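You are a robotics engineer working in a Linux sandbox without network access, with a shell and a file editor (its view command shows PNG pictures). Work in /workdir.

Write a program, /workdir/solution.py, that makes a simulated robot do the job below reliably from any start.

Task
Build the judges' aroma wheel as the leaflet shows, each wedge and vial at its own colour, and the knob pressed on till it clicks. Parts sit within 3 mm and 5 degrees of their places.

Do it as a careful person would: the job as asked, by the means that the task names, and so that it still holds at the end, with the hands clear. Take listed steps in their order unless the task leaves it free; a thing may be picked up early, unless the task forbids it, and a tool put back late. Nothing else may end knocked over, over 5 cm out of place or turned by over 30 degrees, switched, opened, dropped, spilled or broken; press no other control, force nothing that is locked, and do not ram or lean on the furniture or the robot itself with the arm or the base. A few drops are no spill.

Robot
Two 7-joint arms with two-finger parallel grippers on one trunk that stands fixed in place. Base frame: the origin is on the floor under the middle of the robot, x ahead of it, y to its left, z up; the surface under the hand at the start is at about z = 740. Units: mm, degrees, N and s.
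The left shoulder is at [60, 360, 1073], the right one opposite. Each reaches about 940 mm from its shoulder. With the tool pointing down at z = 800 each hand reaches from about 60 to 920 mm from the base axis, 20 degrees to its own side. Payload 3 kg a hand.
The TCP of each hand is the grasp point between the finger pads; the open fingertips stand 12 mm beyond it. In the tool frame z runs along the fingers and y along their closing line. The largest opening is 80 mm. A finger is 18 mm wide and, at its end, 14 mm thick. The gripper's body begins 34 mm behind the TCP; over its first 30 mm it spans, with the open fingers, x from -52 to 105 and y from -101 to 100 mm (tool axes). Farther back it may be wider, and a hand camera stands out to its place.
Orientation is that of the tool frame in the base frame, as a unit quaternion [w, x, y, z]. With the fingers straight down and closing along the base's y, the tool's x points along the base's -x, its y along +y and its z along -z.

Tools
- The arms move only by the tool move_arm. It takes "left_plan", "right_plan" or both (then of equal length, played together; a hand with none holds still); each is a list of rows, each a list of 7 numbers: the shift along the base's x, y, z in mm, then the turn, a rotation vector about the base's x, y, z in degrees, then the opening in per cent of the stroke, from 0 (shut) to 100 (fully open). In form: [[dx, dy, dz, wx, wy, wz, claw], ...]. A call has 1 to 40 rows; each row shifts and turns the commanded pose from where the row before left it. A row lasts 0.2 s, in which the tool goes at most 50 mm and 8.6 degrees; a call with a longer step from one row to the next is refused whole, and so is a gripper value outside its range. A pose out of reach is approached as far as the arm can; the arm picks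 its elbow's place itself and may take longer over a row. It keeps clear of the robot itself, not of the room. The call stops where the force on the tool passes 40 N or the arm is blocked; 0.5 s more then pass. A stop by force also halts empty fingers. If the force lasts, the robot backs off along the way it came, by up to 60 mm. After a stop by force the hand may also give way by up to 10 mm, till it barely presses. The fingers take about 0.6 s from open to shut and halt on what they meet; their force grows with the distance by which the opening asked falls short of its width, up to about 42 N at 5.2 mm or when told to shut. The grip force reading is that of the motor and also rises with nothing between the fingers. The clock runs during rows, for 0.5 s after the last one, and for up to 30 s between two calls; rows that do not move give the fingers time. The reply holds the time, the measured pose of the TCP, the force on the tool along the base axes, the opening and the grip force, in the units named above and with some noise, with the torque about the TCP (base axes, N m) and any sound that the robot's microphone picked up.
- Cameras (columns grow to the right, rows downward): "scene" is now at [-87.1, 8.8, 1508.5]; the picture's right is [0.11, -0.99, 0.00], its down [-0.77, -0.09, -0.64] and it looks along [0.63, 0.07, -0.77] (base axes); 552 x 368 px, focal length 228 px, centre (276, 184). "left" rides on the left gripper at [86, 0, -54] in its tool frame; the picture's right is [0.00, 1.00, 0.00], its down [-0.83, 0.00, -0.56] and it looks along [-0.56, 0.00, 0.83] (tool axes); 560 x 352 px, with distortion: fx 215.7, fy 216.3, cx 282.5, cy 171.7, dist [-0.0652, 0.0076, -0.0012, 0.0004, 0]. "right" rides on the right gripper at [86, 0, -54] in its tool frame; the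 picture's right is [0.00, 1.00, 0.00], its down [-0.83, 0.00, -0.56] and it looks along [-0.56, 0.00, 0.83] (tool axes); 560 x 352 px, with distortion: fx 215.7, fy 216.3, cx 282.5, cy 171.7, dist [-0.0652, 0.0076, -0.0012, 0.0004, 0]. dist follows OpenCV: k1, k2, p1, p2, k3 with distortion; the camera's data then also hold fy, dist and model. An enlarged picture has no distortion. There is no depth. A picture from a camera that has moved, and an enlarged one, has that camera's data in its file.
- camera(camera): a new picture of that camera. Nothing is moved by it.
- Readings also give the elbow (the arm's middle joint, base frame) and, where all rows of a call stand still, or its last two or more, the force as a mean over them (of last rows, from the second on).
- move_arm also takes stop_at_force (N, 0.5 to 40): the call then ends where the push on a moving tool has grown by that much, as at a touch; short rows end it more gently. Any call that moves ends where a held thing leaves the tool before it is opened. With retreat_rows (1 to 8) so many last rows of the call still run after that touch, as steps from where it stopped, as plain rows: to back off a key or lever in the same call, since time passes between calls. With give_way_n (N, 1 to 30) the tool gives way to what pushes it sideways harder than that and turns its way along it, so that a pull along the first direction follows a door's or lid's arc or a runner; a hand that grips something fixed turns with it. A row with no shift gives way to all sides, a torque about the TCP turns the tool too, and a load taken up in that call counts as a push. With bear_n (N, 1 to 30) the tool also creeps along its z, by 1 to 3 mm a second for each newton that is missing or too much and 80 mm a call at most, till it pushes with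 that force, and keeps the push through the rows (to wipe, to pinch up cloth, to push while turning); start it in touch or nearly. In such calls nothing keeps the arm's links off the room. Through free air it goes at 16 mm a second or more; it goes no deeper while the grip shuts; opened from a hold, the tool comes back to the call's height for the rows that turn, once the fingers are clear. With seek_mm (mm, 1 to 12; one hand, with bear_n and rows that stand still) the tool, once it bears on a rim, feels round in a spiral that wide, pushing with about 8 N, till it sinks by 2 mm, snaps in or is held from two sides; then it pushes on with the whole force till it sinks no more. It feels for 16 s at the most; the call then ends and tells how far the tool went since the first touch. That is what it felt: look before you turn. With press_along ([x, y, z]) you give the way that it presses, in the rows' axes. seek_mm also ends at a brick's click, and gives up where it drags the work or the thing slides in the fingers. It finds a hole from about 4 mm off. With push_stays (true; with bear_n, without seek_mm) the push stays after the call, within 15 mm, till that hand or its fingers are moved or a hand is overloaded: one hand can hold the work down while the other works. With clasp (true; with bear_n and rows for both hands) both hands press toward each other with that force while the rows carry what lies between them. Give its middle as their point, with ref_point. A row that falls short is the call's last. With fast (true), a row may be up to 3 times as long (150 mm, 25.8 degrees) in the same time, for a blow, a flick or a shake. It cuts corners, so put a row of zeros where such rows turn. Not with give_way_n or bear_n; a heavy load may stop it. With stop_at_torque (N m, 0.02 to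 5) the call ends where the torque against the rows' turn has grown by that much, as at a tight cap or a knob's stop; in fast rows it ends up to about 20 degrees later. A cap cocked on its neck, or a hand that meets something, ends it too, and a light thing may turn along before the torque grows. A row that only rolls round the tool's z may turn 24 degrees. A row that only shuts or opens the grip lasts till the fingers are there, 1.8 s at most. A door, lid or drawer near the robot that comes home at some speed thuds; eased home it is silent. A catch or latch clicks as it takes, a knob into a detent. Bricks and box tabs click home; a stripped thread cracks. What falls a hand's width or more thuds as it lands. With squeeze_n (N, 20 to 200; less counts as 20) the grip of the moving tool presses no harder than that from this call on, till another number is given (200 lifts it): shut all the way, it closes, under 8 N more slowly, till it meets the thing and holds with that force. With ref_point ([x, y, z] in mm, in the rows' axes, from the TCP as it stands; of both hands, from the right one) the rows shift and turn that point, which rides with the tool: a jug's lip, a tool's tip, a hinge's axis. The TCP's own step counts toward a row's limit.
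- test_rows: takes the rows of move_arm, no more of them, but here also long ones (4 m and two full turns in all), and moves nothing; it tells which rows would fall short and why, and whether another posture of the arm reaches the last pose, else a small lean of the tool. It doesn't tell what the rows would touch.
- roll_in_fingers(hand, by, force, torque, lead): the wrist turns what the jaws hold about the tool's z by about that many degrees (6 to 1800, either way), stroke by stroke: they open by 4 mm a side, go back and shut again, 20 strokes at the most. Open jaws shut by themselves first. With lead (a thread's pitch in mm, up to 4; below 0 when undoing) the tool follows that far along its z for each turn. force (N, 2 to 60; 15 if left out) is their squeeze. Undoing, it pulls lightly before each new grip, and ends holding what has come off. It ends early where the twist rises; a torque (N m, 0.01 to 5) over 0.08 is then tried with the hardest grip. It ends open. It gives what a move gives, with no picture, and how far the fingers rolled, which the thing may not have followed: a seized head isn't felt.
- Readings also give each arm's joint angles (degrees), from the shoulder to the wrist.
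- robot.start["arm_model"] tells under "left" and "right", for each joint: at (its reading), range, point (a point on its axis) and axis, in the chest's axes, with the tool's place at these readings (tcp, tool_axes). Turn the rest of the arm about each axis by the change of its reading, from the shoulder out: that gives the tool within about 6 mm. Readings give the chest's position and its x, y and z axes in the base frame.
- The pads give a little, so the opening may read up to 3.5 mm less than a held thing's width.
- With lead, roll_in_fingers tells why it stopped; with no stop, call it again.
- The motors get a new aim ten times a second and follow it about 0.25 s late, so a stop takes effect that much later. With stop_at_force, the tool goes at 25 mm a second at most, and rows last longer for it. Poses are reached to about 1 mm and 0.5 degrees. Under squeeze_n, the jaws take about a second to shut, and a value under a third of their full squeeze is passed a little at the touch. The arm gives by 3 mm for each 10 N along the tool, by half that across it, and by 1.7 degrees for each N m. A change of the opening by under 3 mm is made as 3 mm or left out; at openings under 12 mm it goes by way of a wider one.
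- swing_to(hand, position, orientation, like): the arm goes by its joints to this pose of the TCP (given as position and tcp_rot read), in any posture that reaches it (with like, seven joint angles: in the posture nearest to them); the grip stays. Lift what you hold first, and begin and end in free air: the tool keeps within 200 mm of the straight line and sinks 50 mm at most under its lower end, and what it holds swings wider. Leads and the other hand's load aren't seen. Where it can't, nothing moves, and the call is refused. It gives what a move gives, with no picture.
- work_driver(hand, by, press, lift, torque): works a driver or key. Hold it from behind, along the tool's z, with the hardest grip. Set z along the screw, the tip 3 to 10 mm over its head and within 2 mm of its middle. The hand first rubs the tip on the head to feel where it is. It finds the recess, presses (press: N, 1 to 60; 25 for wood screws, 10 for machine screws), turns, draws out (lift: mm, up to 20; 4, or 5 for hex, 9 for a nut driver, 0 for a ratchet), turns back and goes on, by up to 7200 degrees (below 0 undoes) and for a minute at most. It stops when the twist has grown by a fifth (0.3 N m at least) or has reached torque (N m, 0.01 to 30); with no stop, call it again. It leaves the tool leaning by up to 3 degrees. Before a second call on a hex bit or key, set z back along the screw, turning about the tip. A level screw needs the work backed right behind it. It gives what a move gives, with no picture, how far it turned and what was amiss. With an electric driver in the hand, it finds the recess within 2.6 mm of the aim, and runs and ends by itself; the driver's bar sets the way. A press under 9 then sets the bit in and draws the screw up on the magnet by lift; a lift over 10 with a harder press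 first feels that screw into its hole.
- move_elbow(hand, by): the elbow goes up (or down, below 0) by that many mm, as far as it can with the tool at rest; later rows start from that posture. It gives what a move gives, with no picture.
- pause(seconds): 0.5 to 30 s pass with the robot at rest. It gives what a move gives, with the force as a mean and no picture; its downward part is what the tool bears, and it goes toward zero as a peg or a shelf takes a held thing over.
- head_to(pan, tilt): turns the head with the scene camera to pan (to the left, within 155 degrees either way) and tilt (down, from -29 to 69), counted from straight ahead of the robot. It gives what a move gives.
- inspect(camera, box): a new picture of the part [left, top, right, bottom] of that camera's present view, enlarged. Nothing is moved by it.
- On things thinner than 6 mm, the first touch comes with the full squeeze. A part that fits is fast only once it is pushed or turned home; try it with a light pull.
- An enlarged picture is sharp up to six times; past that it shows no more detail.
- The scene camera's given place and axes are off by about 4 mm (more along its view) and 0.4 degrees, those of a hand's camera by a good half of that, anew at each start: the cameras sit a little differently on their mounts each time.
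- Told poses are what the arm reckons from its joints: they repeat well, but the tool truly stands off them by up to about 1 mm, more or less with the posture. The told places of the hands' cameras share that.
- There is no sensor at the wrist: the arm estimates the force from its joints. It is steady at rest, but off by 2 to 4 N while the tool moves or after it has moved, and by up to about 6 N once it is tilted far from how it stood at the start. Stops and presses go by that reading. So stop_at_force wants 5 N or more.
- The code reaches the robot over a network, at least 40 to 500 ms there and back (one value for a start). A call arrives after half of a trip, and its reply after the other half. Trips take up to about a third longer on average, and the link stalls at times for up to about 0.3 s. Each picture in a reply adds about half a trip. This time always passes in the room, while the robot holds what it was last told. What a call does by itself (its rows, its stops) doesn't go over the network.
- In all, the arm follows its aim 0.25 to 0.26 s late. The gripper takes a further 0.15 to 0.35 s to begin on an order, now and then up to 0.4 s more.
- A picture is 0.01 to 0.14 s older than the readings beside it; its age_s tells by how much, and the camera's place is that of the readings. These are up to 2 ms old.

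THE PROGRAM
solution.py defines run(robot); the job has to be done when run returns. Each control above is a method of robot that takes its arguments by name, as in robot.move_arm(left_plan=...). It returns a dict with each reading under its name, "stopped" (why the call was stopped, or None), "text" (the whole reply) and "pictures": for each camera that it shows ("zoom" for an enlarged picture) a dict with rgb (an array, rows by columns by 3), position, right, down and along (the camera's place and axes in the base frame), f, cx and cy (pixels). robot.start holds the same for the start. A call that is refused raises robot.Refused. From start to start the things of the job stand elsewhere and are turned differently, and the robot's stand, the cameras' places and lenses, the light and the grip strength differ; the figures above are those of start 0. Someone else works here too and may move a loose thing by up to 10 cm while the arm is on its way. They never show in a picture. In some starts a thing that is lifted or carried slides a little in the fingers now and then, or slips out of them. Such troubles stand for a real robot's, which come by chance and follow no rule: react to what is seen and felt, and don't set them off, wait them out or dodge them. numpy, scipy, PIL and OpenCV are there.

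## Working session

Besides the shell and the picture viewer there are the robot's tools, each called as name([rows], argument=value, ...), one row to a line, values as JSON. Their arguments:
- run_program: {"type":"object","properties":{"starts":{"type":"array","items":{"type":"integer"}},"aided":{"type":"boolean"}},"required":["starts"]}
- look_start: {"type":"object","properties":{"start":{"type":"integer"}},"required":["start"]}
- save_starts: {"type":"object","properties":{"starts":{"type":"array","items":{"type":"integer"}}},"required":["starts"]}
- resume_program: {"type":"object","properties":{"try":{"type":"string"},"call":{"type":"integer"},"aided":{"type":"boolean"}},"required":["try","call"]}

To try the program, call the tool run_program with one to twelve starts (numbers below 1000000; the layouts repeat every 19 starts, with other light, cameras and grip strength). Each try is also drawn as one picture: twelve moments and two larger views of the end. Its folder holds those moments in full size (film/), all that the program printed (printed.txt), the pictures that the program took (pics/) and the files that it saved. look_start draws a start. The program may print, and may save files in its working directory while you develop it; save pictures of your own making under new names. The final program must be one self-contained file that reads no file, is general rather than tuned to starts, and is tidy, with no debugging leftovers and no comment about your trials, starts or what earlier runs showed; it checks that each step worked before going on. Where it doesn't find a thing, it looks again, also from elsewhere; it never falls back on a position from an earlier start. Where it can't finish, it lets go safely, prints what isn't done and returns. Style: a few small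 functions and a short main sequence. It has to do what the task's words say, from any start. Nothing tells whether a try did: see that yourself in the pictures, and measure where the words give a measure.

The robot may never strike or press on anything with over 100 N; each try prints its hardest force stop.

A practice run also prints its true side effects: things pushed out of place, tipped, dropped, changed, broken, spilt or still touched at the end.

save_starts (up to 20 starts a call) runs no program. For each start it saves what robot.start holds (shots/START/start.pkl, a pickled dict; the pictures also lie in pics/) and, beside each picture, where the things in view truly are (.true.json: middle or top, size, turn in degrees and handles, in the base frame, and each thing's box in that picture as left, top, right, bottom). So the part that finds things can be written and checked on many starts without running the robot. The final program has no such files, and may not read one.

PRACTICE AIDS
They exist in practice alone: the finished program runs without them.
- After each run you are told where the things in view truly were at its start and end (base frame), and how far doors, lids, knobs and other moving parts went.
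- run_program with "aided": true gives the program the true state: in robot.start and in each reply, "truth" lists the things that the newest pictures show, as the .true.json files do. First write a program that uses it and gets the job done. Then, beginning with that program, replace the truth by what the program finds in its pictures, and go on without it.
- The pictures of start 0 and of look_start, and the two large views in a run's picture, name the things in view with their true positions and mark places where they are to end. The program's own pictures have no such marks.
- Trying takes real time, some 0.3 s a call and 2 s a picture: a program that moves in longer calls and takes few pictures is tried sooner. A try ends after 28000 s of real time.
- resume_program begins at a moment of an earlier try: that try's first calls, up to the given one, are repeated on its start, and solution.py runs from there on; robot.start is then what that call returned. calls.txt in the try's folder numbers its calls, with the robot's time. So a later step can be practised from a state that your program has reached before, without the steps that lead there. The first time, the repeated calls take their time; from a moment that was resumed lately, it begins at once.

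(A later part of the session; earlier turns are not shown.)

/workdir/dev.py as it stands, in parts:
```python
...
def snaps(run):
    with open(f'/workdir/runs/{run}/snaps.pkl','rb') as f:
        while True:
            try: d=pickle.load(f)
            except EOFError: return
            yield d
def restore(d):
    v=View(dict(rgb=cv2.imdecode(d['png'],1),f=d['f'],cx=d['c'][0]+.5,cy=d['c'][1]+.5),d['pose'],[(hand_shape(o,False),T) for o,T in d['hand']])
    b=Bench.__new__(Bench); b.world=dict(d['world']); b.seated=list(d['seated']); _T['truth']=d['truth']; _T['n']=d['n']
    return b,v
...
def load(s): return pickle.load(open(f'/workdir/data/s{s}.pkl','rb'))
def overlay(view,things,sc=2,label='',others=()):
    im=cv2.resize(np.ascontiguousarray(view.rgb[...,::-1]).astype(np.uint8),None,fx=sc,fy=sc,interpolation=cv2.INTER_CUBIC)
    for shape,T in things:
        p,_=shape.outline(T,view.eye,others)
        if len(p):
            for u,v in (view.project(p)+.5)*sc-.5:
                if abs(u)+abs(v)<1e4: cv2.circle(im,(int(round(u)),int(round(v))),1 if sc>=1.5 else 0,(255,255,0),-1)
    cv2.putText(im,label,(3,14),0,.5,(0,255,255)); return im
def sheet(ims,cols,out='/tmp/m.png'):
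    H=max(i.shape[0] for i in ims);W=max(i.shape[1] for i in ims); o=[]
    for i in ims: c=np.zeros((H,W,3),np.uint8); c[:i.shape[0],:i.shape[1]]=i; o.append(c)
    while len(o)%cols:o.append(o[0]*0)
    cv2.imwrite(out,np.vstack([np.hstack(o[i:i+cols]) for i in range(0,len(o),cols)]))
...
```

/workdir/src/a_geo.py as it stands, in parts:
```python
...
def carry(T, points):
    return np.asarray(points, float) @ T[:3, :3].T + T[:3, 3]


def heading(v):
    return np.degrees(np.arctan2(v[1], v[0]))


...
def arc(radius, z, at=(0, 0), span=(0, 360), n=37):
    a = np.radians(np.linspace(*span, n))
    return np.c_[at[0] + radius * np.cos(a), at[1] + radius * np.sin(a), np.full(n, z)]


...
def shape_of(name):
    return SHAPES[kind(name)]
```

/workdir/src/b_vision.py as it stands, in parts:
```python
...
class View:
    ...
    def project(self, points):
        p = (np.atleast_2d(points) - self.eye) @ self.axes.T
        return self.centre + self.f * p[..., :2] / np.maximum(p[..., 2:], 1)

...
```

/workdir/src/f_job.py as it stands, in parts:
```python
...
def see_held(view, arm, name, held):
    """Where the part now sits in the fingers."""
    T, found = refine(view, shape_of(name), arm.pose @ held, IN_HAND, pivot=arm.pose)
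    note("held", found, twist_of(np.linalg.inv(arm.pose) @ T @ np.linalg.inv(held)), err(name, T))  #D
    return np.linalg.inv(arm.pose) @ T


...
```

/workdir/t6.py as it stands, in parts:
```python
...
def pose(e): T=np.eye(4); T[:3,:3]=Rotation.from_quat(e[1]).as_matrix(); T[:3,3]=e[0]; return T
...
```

run_program(starts=[1,2,3], aided=true)

```text
start 1: the program ran to its end; ended at 370 s after 212 calls; force stops 0; side effects: none; picture: runs/015_start1/film.png
truly, at the start (base frame, mm): purple wedge middle [838.0, 326.0, 754.0], turned 124.0 degrees; purple aroma vial middle [570.0, -407.0, 771.0], turned 129.0 degrees; red wedge middle [795.0, -313.0, 754.0], turned 69.0 degrees; red aroma vial middle [458.0, -131.0, 771.0], turned -20.0 degrees; yellow wedge middle [512.0, 68.0, 754.0], turned 19.0 degrees; yellow aroma vial middle [723.0, -504.0, 771.0], turned 141.0 degrees; green wedge middle [518.0, 303.0, 754.0], turned 4.0 degrees; green aroma vial middle [611.0, -339.0, 771.0], turned 126.0 degrees; brown wedge middle [738.0, 174.0, 754.0], turned 178.0 degrees; brown aroma vial middle [572.0, -228.0, 771.0], turned -144.0 degrees; brass hub middle [438.0, -289.0, 750.0], turned -165.0 degrees; centre knob middle [812.0, -467.0, 754.0], turned -74.0 degrees; vial rack middle [645.0, -340.0, 751.0], turned -90.0 degrees; aroma wheel base middle [710.0, -50.0, 769.0], turned -90.0 degrees
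truly, at the end (base frame, mm): purple wedge middle [652.0, -50.0, 768.0], turned -90.0 degrees; purple aroma vial middle [644.0, -50.0, 794.0], turned -120.0 degrees; red wedge middle [693.0, -103.0, 768.0], turned -18.0 degrees; red aroma vial middle [690.0, -109.0, 794.0], turned 3.0 degrees; yellow wedge middle [757.0, -83.0, 768.0], turned 55.0 degrees; yellow aroma vial middle [763.0, -88.0, 794.0], turned 93.0 degrees; green wedge middle [755.0, -16.0, 768.0], turned 126.0 degrees; green aroma vial middle [760.0, -12.0, 794.0], turned 82.0 degrees; brown wedge middle [693.0, 3.0, 768.0], turned -162.0 degrees; brown aroma vial middle [691.0, 10.0, 794.0], turned -127.0 degrees; brass hub middle [710.0, -51.0, 773.0], turned -126.0 degrees; centre knob middle [710.0, -50.0, 813.0], turned -112.0 degrees
 p46 342s 534r] sits red vial [ 0.8 -0.5 -0.  -0.3 -0.5  0.1]
[197 p46 342s 534r] DONE red vial
[197 p46 342s 534r] plan purple vial right cost -0.02 tip 0 to [646.7 -49.5 762.8] 1.00
[199 p46 345s 538r]   move right 9 {} [ 570.1 -407.8  880.3] F[1.7, 0.9, -1.3] o36.5 J[24, 14, -28, 135, 12, 34, -74] 
[200 p47 345s 538r]    near rack 0.70 at [ 644.7 -339.6  739.4] up1.00 h90 ERR [-0.3  0.4 -0.6] tilt0
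[200 p47 345s 538r] update purple vial [55.1 56.2] at [ 569.7 -406.9  740.3] up1.00 h20 ERR [-0.3  0.1  0.3] tilt0
[200 p47 345s 539r] plan purple vial right cost -0.02 tip 0 to [646.7 -49.5 762.8] 1.00
[202 p47 347s 540r]   move right 2 {} [ 570.  -406.7  880.4] F[-0.8, -0.9, -2.6] o36.5 J[24, 14, -28, 135, 11, 33, -73] 
[203 p47 351s 545r]   move right 10 {'stop_at_force': 12} [ 569.4 -406.6  794.9] F[0.7, 0.4, -1.6] o36.5 J[19, 26, -21, 133, 24, 24, -82] 
[204 p47 352s 546r]   stay right 0 {} [ 569.4 -406.6  795. ] 21.40 F[0.7, 0.4, -1.5] o21.4 J[19, 26, -21, 133, 24, 24, -82] 
[205 p47 357s 554r]   move right 18 {} [646.8 -48.9 882.4] F[0.8, 0.6, -2.5] o21.4 J[30, 33, -2, 101, 0, 46, -141] 
[206 p48 357s 555r] held 0.84 [ 1.   0.2 -0.5 -0.2  3.2  1.2] at [651.5 -50.6 828.3] up1.00 h128 ERR [2.5 0.3 1.2] tilt1
[206 p48 357s 555r] base 0 0.77 at [709.6 -50.7 740.2] up1.00 h180 ERR [-0.4 -0.7  0.2] tilt0 yaw-0.3
[206 p48 357s 555r] socket 0.85 at [646.6 -50.3 754.1] up1.00 h180 ERR [ 0.6 -0.2  0.7] tilt0 yaw-0.4
[207 p48 359s 560r]   move right 4 {'stop_at_force': 10} [644.9 -50.6 842.6] F[-0.7, -0.7, -2.6] o21.4 J[29, 38, -2, 99, 3, 46, -145] 
[208 p48 362s 568r]   move right 11 {'stop_at_force': 8} [646.2 -49.8 818.3] F[0.1, -1.6, -0.7] o21.4 J[29, 40, -1, 98, 3, 44, -145] stopped in row 11 (right hand): FORCE tool got
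[208 p48 362s 568r] gap [ 1.2 -0.4  0.9]
[209 p48 363s 570r]   stay right 36 {} [646.2 -49.8 818.3] 36.50 F[-0.4, -1.4, -1.2] o36.5 J[29, 40, -1, 98, 3, 44, -145] 
[210 p48 365s 571r]   move right 5 {} [646.1 -50.2 903. ] F[-0.5, 0.7, -4.1] o36.5 J[28, 32, -1, 99, 2, 52, -144] 
[211 p49 365s 572r] base 0 0.83 at [710.  -50.4 740.4] up1.00 h180 ERR [-0.  -0.4  0.4] tilt0 yaw-0.1
[211 p49 365s 572r] check 0.21 at [645.7 -50.3 763.3] up1.00 h180 ERR [ 1.2 -0.   0.3] tilt0
[211 p49 365s 572r] sits purple vial [ 1.2  0.2 -0.  -0.4  0.4  0.1]
[211 p49 365s 572r] DONE purple vial
The aroma wheel is built.
[212 p49 370s 577r]   move right 23 {} [ 399.5 -600.3 1079.5] F[1.8, 1.0, -1.5] o36.5 J[-18, -34, -20, 154, 2, 42, -38] 
[212 p49 370s 577r] end

start 2: the program ran to its end; ended at 183 s after 103 calls; force stops 0; side effects: none; picture: runs/015_start2/film.png
truly, at the start (base frame, mm): purple wedge middle [850.0, 288.0, 754.0], turned 179.0 degrees; purple aroma vial middle [702.0, -441.0, 771.0], turned -71.0 degrees; red wedge middle [747.0, -336.0, 754.0], turned 159.0 degrees; red aroma vial middle [458.0, -254.0, 771.0], turned -177.0 degrees; yellow wedge middle [583.0, 83.0, 754.0], turned 90.0 degrees; yellow aroma vial middle [524.0, -514.0, 771.0], turned 124.0 degrees; green wedge middle [538.0, 230.0, 754.0], turned 70.0 degrees; green aroma vial middle [496.0, -407.0, 771.0], turned 174.0 degrees; brown wedge middle [717.0, 99.0, 754.0], turned 114.0 degrees; brown aroma vial middle [522.0, -311.0, 771.0], turned 3.0 degrees; brass hub middle [722.0, -551.0, 750.0], turned 6.0 degrees; centre knob middle [875.0, -394.0, 754.0], turned -131.0 degrees; aroma wheel base middle [660.0, -100.0, 769.0], turned -90.0 degrees; vial rack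 middle [595.0, -390.0, 751.0], turned -90.0 degrees
truly, at the end (base frame, mm): purple wedge middle [604.0, -100.0, 768.0], turned -90.0 degrees; purple aroma vial middle [702.0, -441.0, 771.0], turned -71.0 degrees; red wedge middle [642.0, -154.0, 768.0], turned -18.0 degrees; red aroma vial middle [458.0, -254.0, 771.0], turned -177.0 degrees; yellow wedge middle [706.0, -133.0, 768.0], turned 54.0 degrees; yellow aroma vial middle [524.0, -514.0, 771.0], turned 124.0 degrees; green wedge middle [706.0, -66.0, 768.0], turned 126.0 degrees; green aroma vial middle [496.0, -407.0, 771.0], turned 174.0 degrees; brown wedge middle [717.0, 99.0, 754.0], turned 114.0 degrees; brown aroma vial middle [522.0, -311.0, 771.0], turned 3.0 degrees; brass hub middle [722.0, -551.0, 750.0], turned 6.0 degrees; centre knob middle [875.0, -394.0, 754.0], turned -131.0 degrees; vial rack middle [595.0, -390.0, 751.0], turned -90.0 degrees
3.   102.1  875.8   -0.     0.  -155.7]
 [ 685.9   37.9  871.5    0.     0.  -117.7]
 [ 641.4  -39.1  866.3    0.1    0.1  -72.1]
 [ 641.4  -39.1  781.3    0.1    0.1  -72.1]]
[99 p25 171s 254r] out of reach
[99 p25 171s 255r] plan brown wedge left cost 3.07 tip 0 to [641.4 -39.1 755.3] 1.00
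[100 p25 171s 256r] 7 left hand would fall short: row 5, 6 (row 5: joint 1 at its end (1 is at the shoulder); short by 6.0 mm and 3.0 degrees; another posture of the arm reaches the last pose) [[ 722.6  102.2  851.1  -14.2   -2.3 -165.5]
 [ 723.   102.1  850.8   -0.     0.  -165.7]
 [ 723.   102.1  765.8   -0.     0.  -165.7]
 [ 723.   102.1  875.8   -0.     0.  -165.7]
 [ 685.9   37.9  871.5    0.     0.  -127.7]
 [ 641.4  -39.1  866.3    0.1    0.1  -82.1]
 [ 641.4  -39.1  781.3    0.1    0.1  -82.1]]
[100 p25 171s 256r] out of reach
[100 p25 171s 256r] plan brown wedge left cost 3.26 tip 0 to [641.4 -39.1 755.3] 1.00
[101 p25 171s 257r] 9 left hand would fall short: row 8 (row 8: joint 1 at its end (1 is at the shoulder); short by 75.0 mm and 0.0 degrees; another posture of the arm reaches the last pose) [[ 722.6  102.2  851.1  -14.2   -2.3 -165.5]
 [ 722.6  102.2  851.1  -14.2   -2.3 -165.5]
 [ 722.8  102.2  851.    -5.1   -3.2 -120.8]
 [ 723.   102.1  850.8   -0.     0.   -75.7]
 [ 723.   102.1  765.8   -0.     0.   -75.7]
 [ 723.   102.1  875.8   -0.     0.   -75.7]
 [ 685.9   37.9  871.5    0.    -0.   -37.7]
 [ 641.4  -39.1  866.3    0.1    0.     7.9]
 [ 641.4  -39.1  781.3    0.1    0.     7.9]]
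[101 p25 171s 257r] out of reach
[101 p25 171s 258r] plan brown wedge left cost 2.89 tip 0 to [641.4 -39.1 755.3] 1.00
[102 p25 171s 259r] 8 left hand would fall short: row 7 (row 7: joint 1 at its end (1 is at the shoulder); short by 85.0 mm and 0.0 degrees; another posture of the arm reaches the last pose) [[ 722.6  102.2  851.1  -14.2   -2.3 -165.5]
 [ 722.7  102.2  851.    -9.6   -2.9 -150.7]
 [ 723.   102.1  850.8   -0.     0.  -105.7]
 [ 723.   102.1  765.8   -0.     0.  -105.7]
 [ 723.   102.1  875.8   -0.     0.  -105.7]
 [ 685.9   37.9  871.5    0.     0.   -67.7]
 [ 641.4  -39.1  866.3    0.1    0.   -22.1]
 [ 641.4  -39.1  781.3    0.1    0.   -22.1]]
[102 p25 171s 259r] out of reach
Stopped: no way to take the brown wedge. Not done: brown wedge, hub, knob, brown vial, green vial, yellow vial, red vial, purple vial.
[103 p25 183s 264r]   move left 23 {} [ 399.3  599.6 1080.1] F[0.8, 2.6, 0.7] o48.4 J[17, -52, -53, 151, -38, 52, -8] 
[103 p25 183s 264r] end

start 3: the program ran to its end; ended at 386 s after 199 calls; force stops 0; side effects: none; picture: runs/015_start3/film.png
truly, at the start (base frame, mm): purple wedge middle [686.0, 362.0, 754.0], turned -74.0 degrees; purple aroma vial middle [587.0, -356.0, 771.0], turned -88.0 degrees; red wedge middle [751.0, -247.0, 754.0], turned -106.0 degrees; red aroma vial middle [516.0, -231.0, 771.0], turned -118.0 degrees; yellow wedge middle [555.0, 162.0, 754.0], turned -157.0 degrees; yellow aroma vial middle [502.0, -386.0, 771.0], turned 78.0 degrees; green wedge middle [469.0, 333.0, 754.0], turned -141.0 degrees; green aroma vial middle [463.0, -247.0, 771.0], turned 55.0 degrees; brown wedge middle [741.0, 189.0, 754.0], turned 2.0 degrees; brown aroma vial middle [621.0, -254.0, 771.0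], turned -19.0 degrees; brass hub middle [791.0, -431.0, 750.0], turned 50.0 degrees; centre knob middle [700.0, -386.0, 754.0], turned -117.0 degrees; vial rack middle [429.0, -224.0, 751.0], turned -104.0 degrees; aroma wheel base middle [610.0, -50.0, 769.0], turned -90.0 degrees
truly, at the end (base frame, mm): purple wedge middle [554.0, -50.0, 768.0], turned -90.0 degrees; purple aroma vial middle [546.0, -50.0, 794.0], turned 45.0 degrees; red wedge middle [592.0, -105.0, 768.0], turned -18.0 degrees; red aroma vial middle [590.0, -112.0, 794.0], turned -163.0 degrees; yellow wedge middle [656.0, -84.0, 768.0], turned 53.0 degrees; yellow aroma vial middle [663.0, -88.0, 794.0], turned 6.0 degrees; green wedge middle [655.0, -17.0, 768.0], turned 126.0 degrees; green aroma vial middle [662.0, -12.0, 794.0], turned 39.0 degrees; brown wedge middle [593.0, 4.0, 768.0], turned -163.0 degrees; brown aroma vial middle [591.0, 11.0, 794.0], turned -5.0 degrees; brass hub middle [610.0, -50.0, 773.0], turned 99.0 degrees; centre knob middle [610.0, -50.0, 813.0], turned -110.0 degrees
  0.6 -0.   0.4  0.4 -0. ]
[183 p41 351s 556r] DONE red vial
[183 p41 351s 556r] plan purple vial right cost -0.23 tip 0 to [545.4 -49.4 763.9] 1.00
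[184 p41 356s 561r]   move left 18 {} [ 399.1  599.9 1079.6] F[-1.0, 0.4, -0.2] o35.5 J[-63, -34, 23, 152, 34, 50, -62] 
[186 p41 359s 564r]   move right 10 {} [ 586.6 -355.3  879.9] F[-0.8, -0.1, 0.0] o35.5 J[50, 22, -49, 131, 27, 37, -27] 
[187 p42 359s 565r] update purple vial [64.8 63.3] at [ 587.1 -356.   740. ] up1.00 h-2 ERR [ 0.1 -0.  -0. ] tilt0
[187 p42 359s 565r] plan purple vial right cost -0.25 tip 0 to [545.4 -49.4 763.9] 1.00
[189 p42 361s 567r]   move right 3 {} [ 587.4 -356.8  879.9] F[0.4, 0.8, 0.1] o35.5 J[48, 21, -47, 131, 25, 37, -36] 
[190 p42 365s 570r]   move right 10 {'stop_at_force': 12} [ 587.  -355.6  795.3] F[-0.4, -0.2, 0.3] o35.5 J[39, 32, -35, 129, 39, 30, -45] 
[191 p42 367s 571r]   stay right 0 {} [ 587.  -355.6  795.4] 21.50 F[-0.1, -0.2, 0.3] o21.5 J[39, 32, -35, 129, 39, 30, -44] 
[192 p42 372s 581r]   move right 21 {} [546.1 -51.5 884.7] F[-1.1, -1.3, 1.1] o21.5 J[49, 21, -17, 122, 11, 39, -125] 
[193 p43 372s 582r] held 0.75 [ 1.5  0.1 -0.6  0.1  0.8  0.3] at [547.9 -51.6 829.9] up1.00 h130 ERR [ 1.7 -0.8  0.9] tilt1
[193 p43 372s 582r] base 0 0.99 at [609.4 -49.4 740.7] up1.00 h-180 ERR [-0.6  0.6  0.7] tilt0 yaw0.3
[193 p43 372s 582r] socket 0.79 at [546.3 -50.1 754.9] up1.00 h-179 ERR [-0.5 -0.2  1.4] tilt0 yaw0.8
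[194 p43 375s 587r]   move right 4 {'stop_at_force': 10} [545.5 -50.1 843.9] F[-1.1, 0.4, 0.8] o21.5 J[47, 26, -15, 121, 14, 35, -128] 
[195 p43 378s 596r]   move right 11 {'stop_at_force': 8} [546.1 -50.6 818.4] F[-1.0, 0.0, 2.3] o21.5 J[46, 29, -13, 120, 15, 33, -129] stopped in row 11 (right hand): FORCE tool got
[195 p43 378s 596r] gap [ 0.7 -0.  -0.3]
[196 p43 379s 599r]   stay right 36 {} [546.1 -50.6 818.4] 35.50 F[-1.1, 0.4, 1.8] o35.5 J[46, 29, -13, 120, 15, 33, -129] 
[197 p43 381s 600r]   move right 5 {} [545.7 -51.  903.3] F[0.6, -0.2, -0.8] o35.5 J[46, 19, -15, 121, 10, 42, -126] 
[198 p44 381s 601r] base 0 0.98 at [609.2 -49.1 740.8] up1.00 h-180 ERR [-0.8  0.9  0.8] tilt0 yaw0.3
[198 p44 381s 601r] check 0.20 at [545.3 -49.  764. ] up1.00 h-179 ERR [-0.6  0.6  1. ] tilt0
[198 p44 381s 601r] sits purple vial [ 0.8 -0.8 -0.   0.1  0.4 -0. ]
[198 p44 381s 601r] DONE purple vial
The aroma wheel is built.
[199 p44 386s 607r]   move right 21 {} [ 400.2 -599.8 1079.4] F[0.2, 0.7, -0.1] o35.5 J[-10, -36, -29, 153, -7, 43, -32] 
[199 p44 386s 607r] end
```

```bash
cd /workdir && grep -a "move left\|short" runs/015_start2/printed.txt | cut -c1-200 | head -50; echo; grep -a -h "check\|gap\|heard\|held " runs/015_start1/printed.txt | cut -c1-170
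```

```text
[2 p0 6s 5r]   move left 12 {} [ 399.2  599.7 1079.8] F[0.9, 0.6, -0.3] o79.9 J[-10, -36, -28, 154, -6, 42, -32] 
[11 p6 18s 30r]   move left 21 {} [855.3 290.1 851.8] F[-1.4, -0.8, -1.5] o48.1 J[13, 58, -12, 64, 5, 51, -146] 
[14 p7 21s 35r]   move left 2 {} [850.7 295.  851.3] F[-1.3, 0.4, 0.1] o48.1 J[13, 57, -12, 66, 5, 50, -147] 
[15 p7 25s 38r]   move left 10 {'stop_at_force': 12} [850.9 294.8 766.3] F[-1.7, 1.1, -0.7] o48.1 J[13, 66, -12, 62, 6, 44, -147] 
[17 p7 32s 49r]   move left 18 {} [ 604.5 -104.6  831.8] F[0.7, 0.7, 0.5] o33.5 J[58, 56, -26, 72, 19, 67, -28] 
[19 p8 34s 54r]   move left 4 {'stop_at_force': 10} [597.3 -99.4 793. ] F[-0.6, 0.9, -1.6] o33.5 J[59, 58, -26, 75, 21, 62, -28] 
[20 p8 36s 57r]   move left 7 {'stop_at_force': 8} [597.7 -99.9 782.4] F[0.8, 1.7, 2.2] o33.5 J[59, 58, -25, 74, 22, 61, -28] stopped in row 7 (left hand): FORCE tool got
[22 p8 39s 60r]   move left 5 {} [598.  -99.8 867.4] F[0.3, -0.9, 0.5] o48.4 J[59, 50, -26, 76, 19, 67, -28] 
[24 p9 44s 66r]   move left 18 {} [ 400.7  600.6 1080.4] F[1.5, 1.8, 0.7] o48.4 J[17, -51, -53, 151, -37, 51, -9] 
[86 p23 164s 232r]   move left 16 {} [724.2 102.5 850.1] F[-0.7, 1.0, -0.1] o48.4 J[161, -62, -124, 83, -54, 64, -48] 
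[88 p24 164s 235r] 7 left hand would fall short: row 5, 6 (row 5: joint 1 at its end (1 is at the shoulder); short by 7.0 mm and 3.0 degrees; another posture of the arm reaches the last pose) [[ 724.2
[89 p24 164s 237r] 7 left hand would fall short: row 5, 6 (row 5: joint 1 at its end (1 is at the shoulder); short by 90.0 mm and 46.0 degrees; another posture of the arm reaches the last pose) [[ 724
[90 p24 164s 239r] 7 left hand would fall short: row 5, 6 (row 5: joint 1 at its end (1 is at the shoulder); short by 7.0 mm and 3.0 degrees; another posture of the arm reaches the last pose) [[724.2 
[91 p24 164s 240r] 7 left hand would fall short: row 5, 6 (row 5: joint 1 at its end (1 is at the shoulder); short by 7.0 mm and 3.0 degrees; another posture of the arm reaches the last pose) [[724.2 
[93 p24 171s 245r]   move left 11 {} [722.6 102.2 851.1] F[0.7, 1.9, 0.0] o48.4 J[160, -72, -114, 73, -56, 78, -122] 
[95 p25 171s 248r] 8 left hand would fall short: row 7 (row 7: joint 1 at its end (1 is at the shoulder); short by 85.0 mm and 0.0 degrees; another posture of the arm reaches the last pose) [[ 722.6  
[96 p25 171s 249r] 8 left hand would fall short: row 5, 6, 7 (row 5: joint 1 at its end (1 is at the shoulder); short by 7.0 mm and 3.0 degrees; another posture of the arm reaches the last pose) [[ 72
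[97 p25 171s 251r] 8 left hand would fall short: row 7 (row 7: joint 1 at its end (1 is at the shoulder); short by 85.0 mm and 0.0 degrees; another posture of the arm reaches the last pose) [[ 722.6  
[98 p25 171s 253r] 8 left hand would fall short: row 6, 7 (row 6: joint 1 at its end (1 is at the shoulder); short by 5.0 mm and 2.0 degrees; another posture of the arm reaches the last pose) [[ 722.6
[99 p25 171s 254r] 7 left hand would fall short: row 5, 6 (row 5: joint 1 at its end (1 is at the shoulder); short by 6.0 mm and 3.0 degrees; another posture of the arm reaches the last pose) [[ 722.6
[100 p25 171s 256r] 7 left hand would fall short: row 5, 6 (row 5: joint 1 at its end (1 is at the shoulder); short by 6.0 mm and 3.0 degrees; another posture of the arm reaches the last pose) [[ 722.
[101 p25 171s 257r] 9 left hand would fall short: row 8 (row 8: joint 1 at its end (1 is at the shoulder); short by 75.0 mm and 0.0 degrees; another posture of the arm reaches the last pose) [[ 722.6 
[102 p25 171s 259r] 8 left hand would fall short: row 7 (row 7: joint 1 at its end (1 is at the shoulder); short by 85.0 mm and 0.0 degrees; another posture of the arm reaches the last pose) [[ 722.6 
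[103 p25 183s 264r]   move left 23 {} [ 399.3  599.6 1080.1] F[0.8, 2.6, 0.7] o48.4 J[17, -52, -53, 151, -38, 52, -8] 

[18 p8 32s 53r] held 0.64 [-0.1  0.3 -0.  -0.2  0.4  0.4] at [649.  -53.  805.5] up1.00 h-180 ERR [-0.1  0.1  0.1] tilt0 yaw-0.8
[20 p8 36s 60r] gap [-0.1  0.1 -0.4]
[23 p9 39s 64r] check 0.34 at [646.9 -50.3 754.6] up1.00 h180 ERR [ 0.9 -0.1  1.2] tilt0 yaw-0.4
[48 p16 86s 124r] held 0.55 [-1.1  0.1  1.  -0.  -2.   0.7] at [ 693.2 -115.3  804.5] up1.00 h-108 ERR [ 0.2 -1.1 -1.2] tilt0 yaw-1.3
[50 p16 90s 130r] gap [-0.4 -0.5  2.6]
[51 p16 99s 149r]   stay right 0 {'bear_n': 10, 'seek_mm': 4, 'press_along': [0, 0, -1]} [ 689.7 -108.6  779.5] 32.50 F[-3.9, 1.6, 1.9] o32.5 J[66, 62, -48, 93, 34, 44, 7
[51 p16 99s 149r] gap [ 0.1 -0.2 -1.6]
[54 p17 101s 154r] check 0.29 at [ 689.6 -109.6  754.4] up1.00 h-108 ERR [-1.1  0.4  0.7] tilt0 yaw0.4
[63 p19 116s 173r] held 0.67 [ 0.1 -0.2  0.1 -0.1  0.2  0.1] at [760.5 -86.9 805.8] up1.00 h-36 ERR [-0.2  0.3  0.3] tilt0 yaw-0.9
[65 p19 120s 182r] gap [ 0.1 -0.3 -0.7]
[68 p20 123s 186r] check 0.39 at [759.8 -87.3 754.3] up1.00 h-36 ERR [-0.7 -0.2  0.9] tilt0 yaw0.3
[78 p22 146s 208r] held 0.54 [-0.  -0.1  0.4  0.3 -2.1  0.2] at [762.2 -14.9 806.2] up1.00 h36 ERR [ 0.2 -0.5 -0.2] tilt0 yaw-0.0
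[80 p22 151s 215r] gap [ 1.   0.2 -0.4]
[83 p23 154s 219r] check 0.32 at [761.1 -11.1 754.6] up1.00 h36 ERR [-0.5  0.6  1.1] tilt0 yaw-0.9
[92 p25 167s 239r] held 0.75 [ 0.3 -0.1  0.1  0.5  0.3 -0.6] at [690.3  11.  806.5] up1.00 h108 ERR [-0.3  0.2 -0.1] tilt0 yaw0.1
[94 p25 172s 246r] gap [-0.9  0.3  1. ]
[97 p26 174s 250r] check 0.33 at [690.4  11.  754.3] up1.00 h108 ERR [-0.5  1.1  0.8] tilt0 yaw-0.1
[107 p28 193s 276r] held 0.81 [-0.7  0.3  0.4 -0.3  0.2 -0.7] at [710.6 -49.8 842.7] up1.00 h40 ERR [ 0.6  1.2 -1.3] tilt0
[109 p28 199s 287r] gap [ 0.2  0.1 -1.3]
[112 p29 202s 293r] check 0.34 at [710.2 -50.7 763.7] up1.00 h-180 ERR [0.1 0.3 0.7] tilt0
[121 p31 218s 316r] held 0.90 [ 0.1  0.1 -0.5  0.  -1.4 -0.9] at [ 801.  -289.4  800.5] up1.00 h51 ERR [0.3 0.4 0.5] tilt0
[123 p31 223s 322r] gap [0.1 0.3 0.3]
[134 p33 239s 346r] held 0.89 [-1.5 -0.   0.4  0.2  1.6 -0.2] at [709.3 -49.2 843.5] up1.00 h20 ERR [ 0.5  0.8 -0.6] tilt0
[136 p33 244s 356r] gap [0.3 0.6 0.5]
[137 p33 246s 362r]   stay right 0 {'bear_n': 20, 'press_along': [0, 0, -1]} [710.3 -50.1 832.5] 28.60 F[-8.0, 0.3, 21.0] o28.6 J[36, 48, -14, 85, 16, 48, -54] heard: sna
[140 p34 250s 371r] check 0.33 at [710.1 -50.  783.7] up1.00 h-180 ERR [0.2 0.2 0.7] tilt0
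[149 p36 263s 389r] held 0.69 [-0.6  0.2  0.4 -0.5 -0.6 -1. ] at [689.1  12.  827.5] up1.00 h19 ERR [ 0.4  0.5 -0.5] tilt0
[151 p36 268s 401r] gap [ 0.9  0.4 -0.5]
[154 p37 272s 408r] check 0.23 at [691.1  10.  762.9] up1.00 h109 ERR [ 0.1 -0.1 -0.1] tilt0
[163 p39 286s 429r] held 0.80 [-1.9 -0.3  1.   0.8 -2.2 -0.6] at [764.2  -9.8 827.5] up1.00 h-43 ERR [ 2.2  0.9 -0.6] tilt1
[165 p39 291s 441r] gap [ 1.8 -0.1 -0.7]
[168 p40 294s 446r] check 0.24 at [759.  -12.  763.3] up1.00 h36 ERR [-0.5 -0.1  0.3] tilt0
[177 p42 310s 469r] held 0.74 [ 0.9 -0.4 -0.6  0.3  1.9 -0.7] at [758.1 -87.7 828.7] up1.00 h-45 ERR [-2.3  1.1  0.6] tilt1
[179 p42 315s 482r] gap [-0.2 -0.3  0.5]
[182 p43 319s 488r] check 0.25 at [761.6 -87.8 763.3] up1.00 h-35 ERR [-0.9  0.1  0.3] tilt0
[191 p45 332s 509r] held 0.78 [ 1.3 -0.2 -1.  -0.2  2.6 -0.7] at [ 688.3 -112.9  829.7] up1.00 h23 ERR [-1.7 -1.1  0.6] tilt1
[193 p45 336s 518r] gap [ 0.1 -0.6 18.7]
[194 p45 340s 529r]   stay right 0 {'bear_n': 10, 'seek_mm': 4, 'press_along': [0, 0, -1]} [ 690.5 -109.2  817.9] 21.40 F[-0.4, 1.2, 0.9] o21.4 J[37, 43, -18, 97, 19, 42,
[194 p45 340s 529r] gap [-0.8 -1.3  0.5]
[197 p46 342s 534r] check 0.33 at [ 689.5 -110.6  762.9] up1.00 h-107 ERR [ 0.  -0.9 -0.1] tilt0
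[206 p48 357s 555r] held 0.84 [ 1.   0.2 -0.5 -0.2  3.2  1.2] at [651.5 -50.6 828.3] up1.00 h128 ERR [2.5 0.3 1.2] tilt1
[208 p48 362s 568r] gap [ 1.2 -0.4  0.9]
[211 p49 365s 572r] check 0.21 at [645.7 -50.3 763.3] up1.00 h180 ERR [ 1.2 -0.   0.3] tilt0
```

View /workdir/runs/015_start1/film.png

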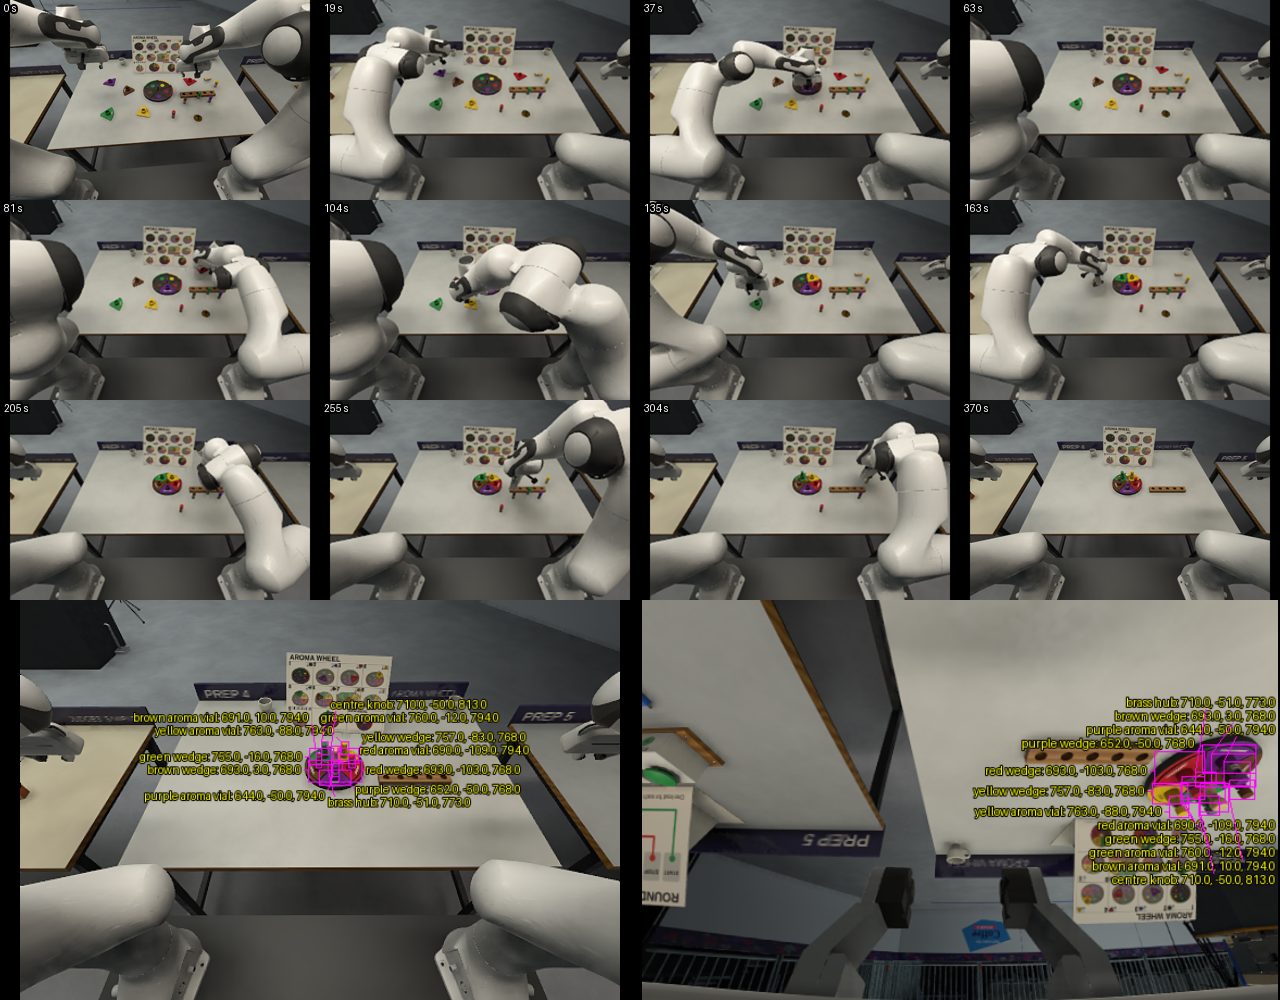

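```bash
cd /workdir && python -c "
import json;d=json.load(open('shots/0/pics/000_scene.true.json'));print(d.keys());print(d['things'][:3]);print({k:v for k,v in d.items() if k!='things'})"; cat > t13.py <<'E'
from dev import *
ims=[]
for d in snaps(sys.argv[1]):
    if d['n'] in map(int,sys.argv[2:]):
        b,v=restore(d); name=d['args'][0]
        class A: pose=d['args'][1]
        held=see_held(v,A,name,d['args'][2])
        c=v.project(carry(A.pose@held,[0,0,33]))[0].astype(int); x0,y0=max(c[0]-70,0),max(c[1]-100,0)
        for th in ([],[(shape_of(name),A.pose@d['args'][2])],[(shape_of(name),A.pose@held)]):
            ims.append(overlay(v,th,4,'',v.blind)[y0*4:(y0+170)*4,x0*4:(x0+140)*4])
sheet(ims,3)
E
python t13.py 015_start1 163 177
```

```text
dict_keys(['time_s', 'things'])
[{'name': 'purple wedge', 'centre': [698.0, 350.0, 754.0], 'size': [114.0, 87.0, 29.0], 'yaw': 172.0, 'tilt': 0, 'foot_top_z': [740.0, 769.0], 'box': [215, 144, 235, 161]}, {'name': 'purple aroma vial', 'centre': [447.0, -266.0, 771.0], 'size': [22.0, 22.0, 62.0], 'yaw': 141.0, 'tilt': 0, 'foot_top_z': [740.0, 802.0], 'box': [357, 197, 368, 210]}, {'name': 'red wedge', 'centre': [711.0, -215.0, 754.0], 'size': [114.0, 87.0, 29.0], 'yaw': 169.0, 'tilt': 0, 'foot_top_z': [740.0, 769.0], 'box': [333, 151, 353, 167]}]
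{'time_s': 0.0}
[163 p0 0s 0r] held 0.80 [-1.89 -0.29  0.99  0.76 -2.23 -0.61] at [764.2  -9.8 827.5] up1.00 h-43 ERR [ 2.2  0.9 -0.6] tilt1
[177 p0 0s 0r] held 0.74 [ 0.95 -0.43 -0.59  0.33  1.88 -0.75] at [758.1 -87.7 828.7] up1.00 h-45 ERR [-2.3  1.1  0.6] tilt1
```

View /tmp/m.png

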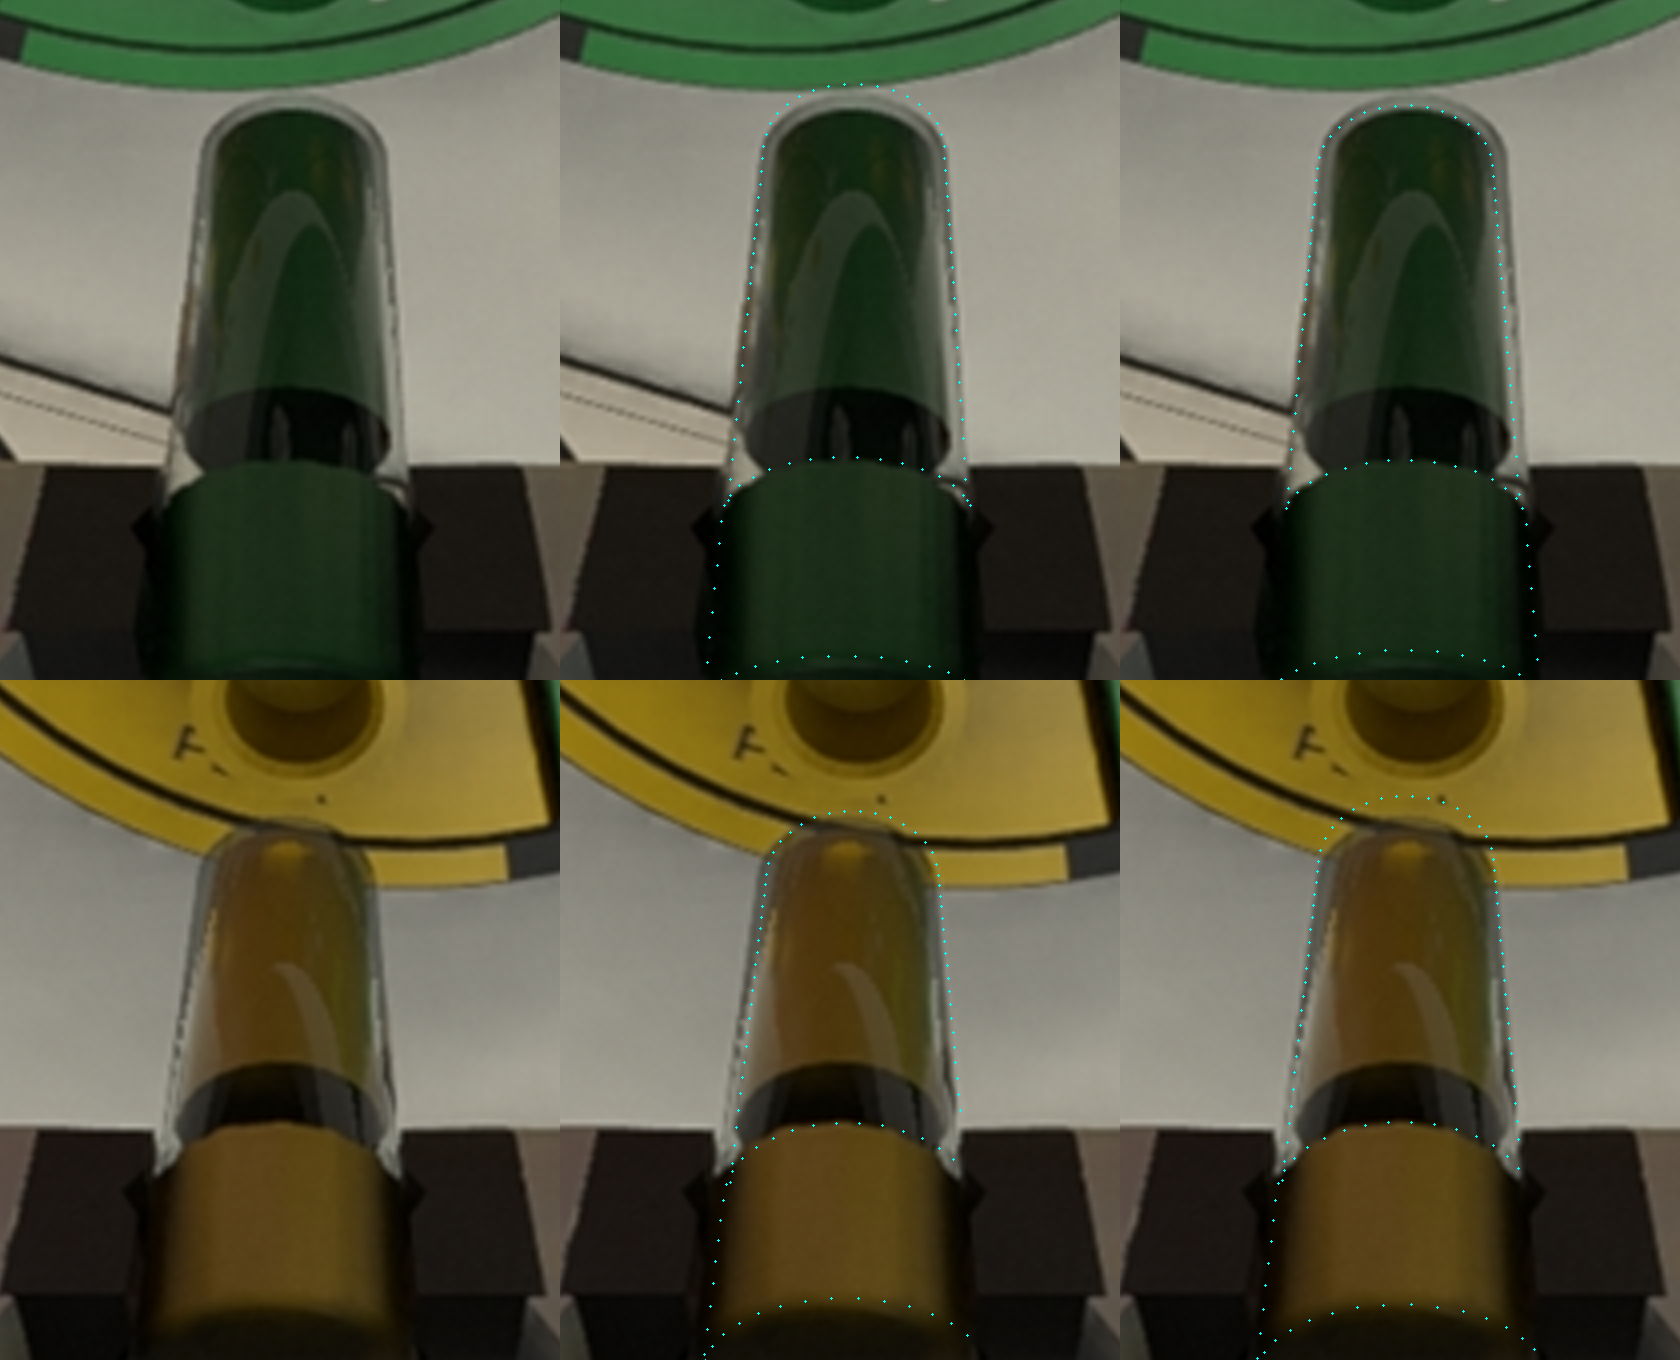

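```bash
cd /workdir && cat > t14.py <<'E'
from dev import *
D=[]
for r in ('015_start1','015_start3'):
    for d in snaps(r):
        if d['tag']=='place' and 'vial' in d['args'][0]:
            b,v=restore(d); D.append((v,d['args'][1]@d['args'][2],d))
def strength(v,P,W):
    uv=v.project(P); n=(v.project(P+.1*W)-uv)[:,::-1]*[1,-1]; n/=np.linalg.norm(n,axis=1)[:,None]
    f=lambda p:np.stack([map_coordinates(v.rgb[...,k],p.T[::-1],order=1,mode='nearest') for k in range(3)],-1)
    return np.minimum(np.linalg.norm(f(uv+.6*n)-f(uv-.6*n),axis=1),25).mean()
zs=np.arange(-3,64,.5); rs=np.arange(7.5,12.6,.25)
for r in (9.2,10.6):
  out=[]
  for z in zs:
    s=[]
    for v,T,d in D:
        e=carry(np.linalg.inv(T),v.eye); h=heading(e)
        P=arc(r,z,span=(h-35,h+35),n=15); W=np.gradient(P,axis=0)
        s.append(strength(v,carry(T,P),W@T[:3,:3].T))
    out.append(np.mean(s))
  print(r,' '.join(f'{z}:{o:.0f}' for z,o in zip(zs,out) if o>6))
for z0,z1 in ((4,15),(15,30),(30,38),(38,44),(47,58)):
  out=[]
  for r in rs:
    s=[]
    for v,T,d in D:
        e=carry(np.linalg.inv(T),v.eye); h=heading(e); a=np.degrees(np.arccos(r/np.hypot(*e[:2])))
        for sg in (1,-1):
            p=arc(r,0,span=(h+sg*a,h+sg*a),n=1); P=p+np.outer(np.linspace(z0,z1,12),[0,0,1])
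            s.append(strength(v,carry(T,P),np.tile(T[:3,2],(12,1))))
    out.append(np.mean(s))
  print(z0,z1,' '.join(f'{z}:{o:.0f}' for z,o in zip(rs,out)))
E
python t14.py
```

```text
9.2 -3.0:11 -2.5:14 -2.0:16 -1.5:18 -1.0:18 -0.5:16 0.0:14 0.5:12 1.0:11 1.5:13 2.0:14 2.5:11 3.0:8 3.5:6 5.0:6 5.5:6 6.5:6 20.5:8 21.0:11 21.5:12 22.0:9 22.5:6 24.5:6 25.0:9 25.5:10 26.0:9 26.5:8 27.0:9 27.5:7 28.0:8 28.5:10 29.0:9 29.5:8 30.0:8 30.5:7 32.0:7 32.5:9 33.0:11 33.5:10 34.0:7 37.0:9 37.5:12 38.0:11 38.5:7 43.5:8 44.0:12 44.5:11 45.0:8 60.5:8 61.0:13 61.5:10
10.6 -3.0:8 -2.5:9 -2.0:9 -1.5:10 -1.0:11 -0.5:13 0.0:16 0.5:18 1.0:19 1.5:17 2.0:15 2.5:11 3.0:11 3.5:14 4.0:15 4.5:13 5.0:10 7.0:6 7.5:6 22.0:6 22.5:9 23.0:12 23.5:11 24.0:8 26.5:8 27.0:10 27.5:10 28.0:10 28.5:9 29.0:8 29.5:9 30.0:9 30.5:9 31.0:8 31.5:8 32.0:7 33.5:7 34.0:10 34.5:11 35.0:10 35.5:7 38.5:11 39.0:14 39.5:11 44.5:6 45.0:10 45.5:12 46.0:11 61.0:6 61.5:8 62.0:12 62.5:9
4 15 7.5:10 7.75:12 8.0:13 8.25:15 8.5:17 8.75:18 9.0:20 9.25:20 9.5:19 9.75:17 10.0:11 10.25:12 10.5:18 10.75:21 11.0:23 11.25:21 11.5:17 11.75:9 12.0:5 12.25:4 12.5:2
15 30 7.5:11 7.75:12 8.0:13 8.25:14 8.5:16 8.75:18 9.0:17 9.25:18 9.5:18 9.75:16 10.0:16 10.25:17 10.5:18 10.75:21 11.0:22 11.25:20 11.5:16 11.75:10 12.0:5 12.25:4 12.5:2
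30 38 7.5:12 7.75:11 8.0:11 8.25:13 8.5:14 8.75:16 9.0:18 9.25:20 9.5:20 9.75:19 10.0:17 10.25:18 10.5:17 10.75:20 11.0:20 11.25:19 11.5:14 11.75:11 12.0:5 12.25:4 12.5:3
38 44 7.5:7 7.75:8 8.0:8 8.25:10 8.5:11 8.75:12 9.0:15 9.25:17 9.5:18 9.75:18 10.0:17 10.25:17 10.5:18 10.75:19 11.0:19 11.25:18 11.5:15 11.75:12 12.0:8 12.25:6 12.5:4
47 58 7.5:4 7.75:5 8.0:5 8.25:6 8.5:7 8.75:8 9.0:9 9.25:10 9.5:9 9.75:8 10.0:6 10.25:6 10.5:5 10.75:6 11.0:6 11.25:6 11.5:7 11.75:8 12.0:8 12.25:5 12.5:4
```

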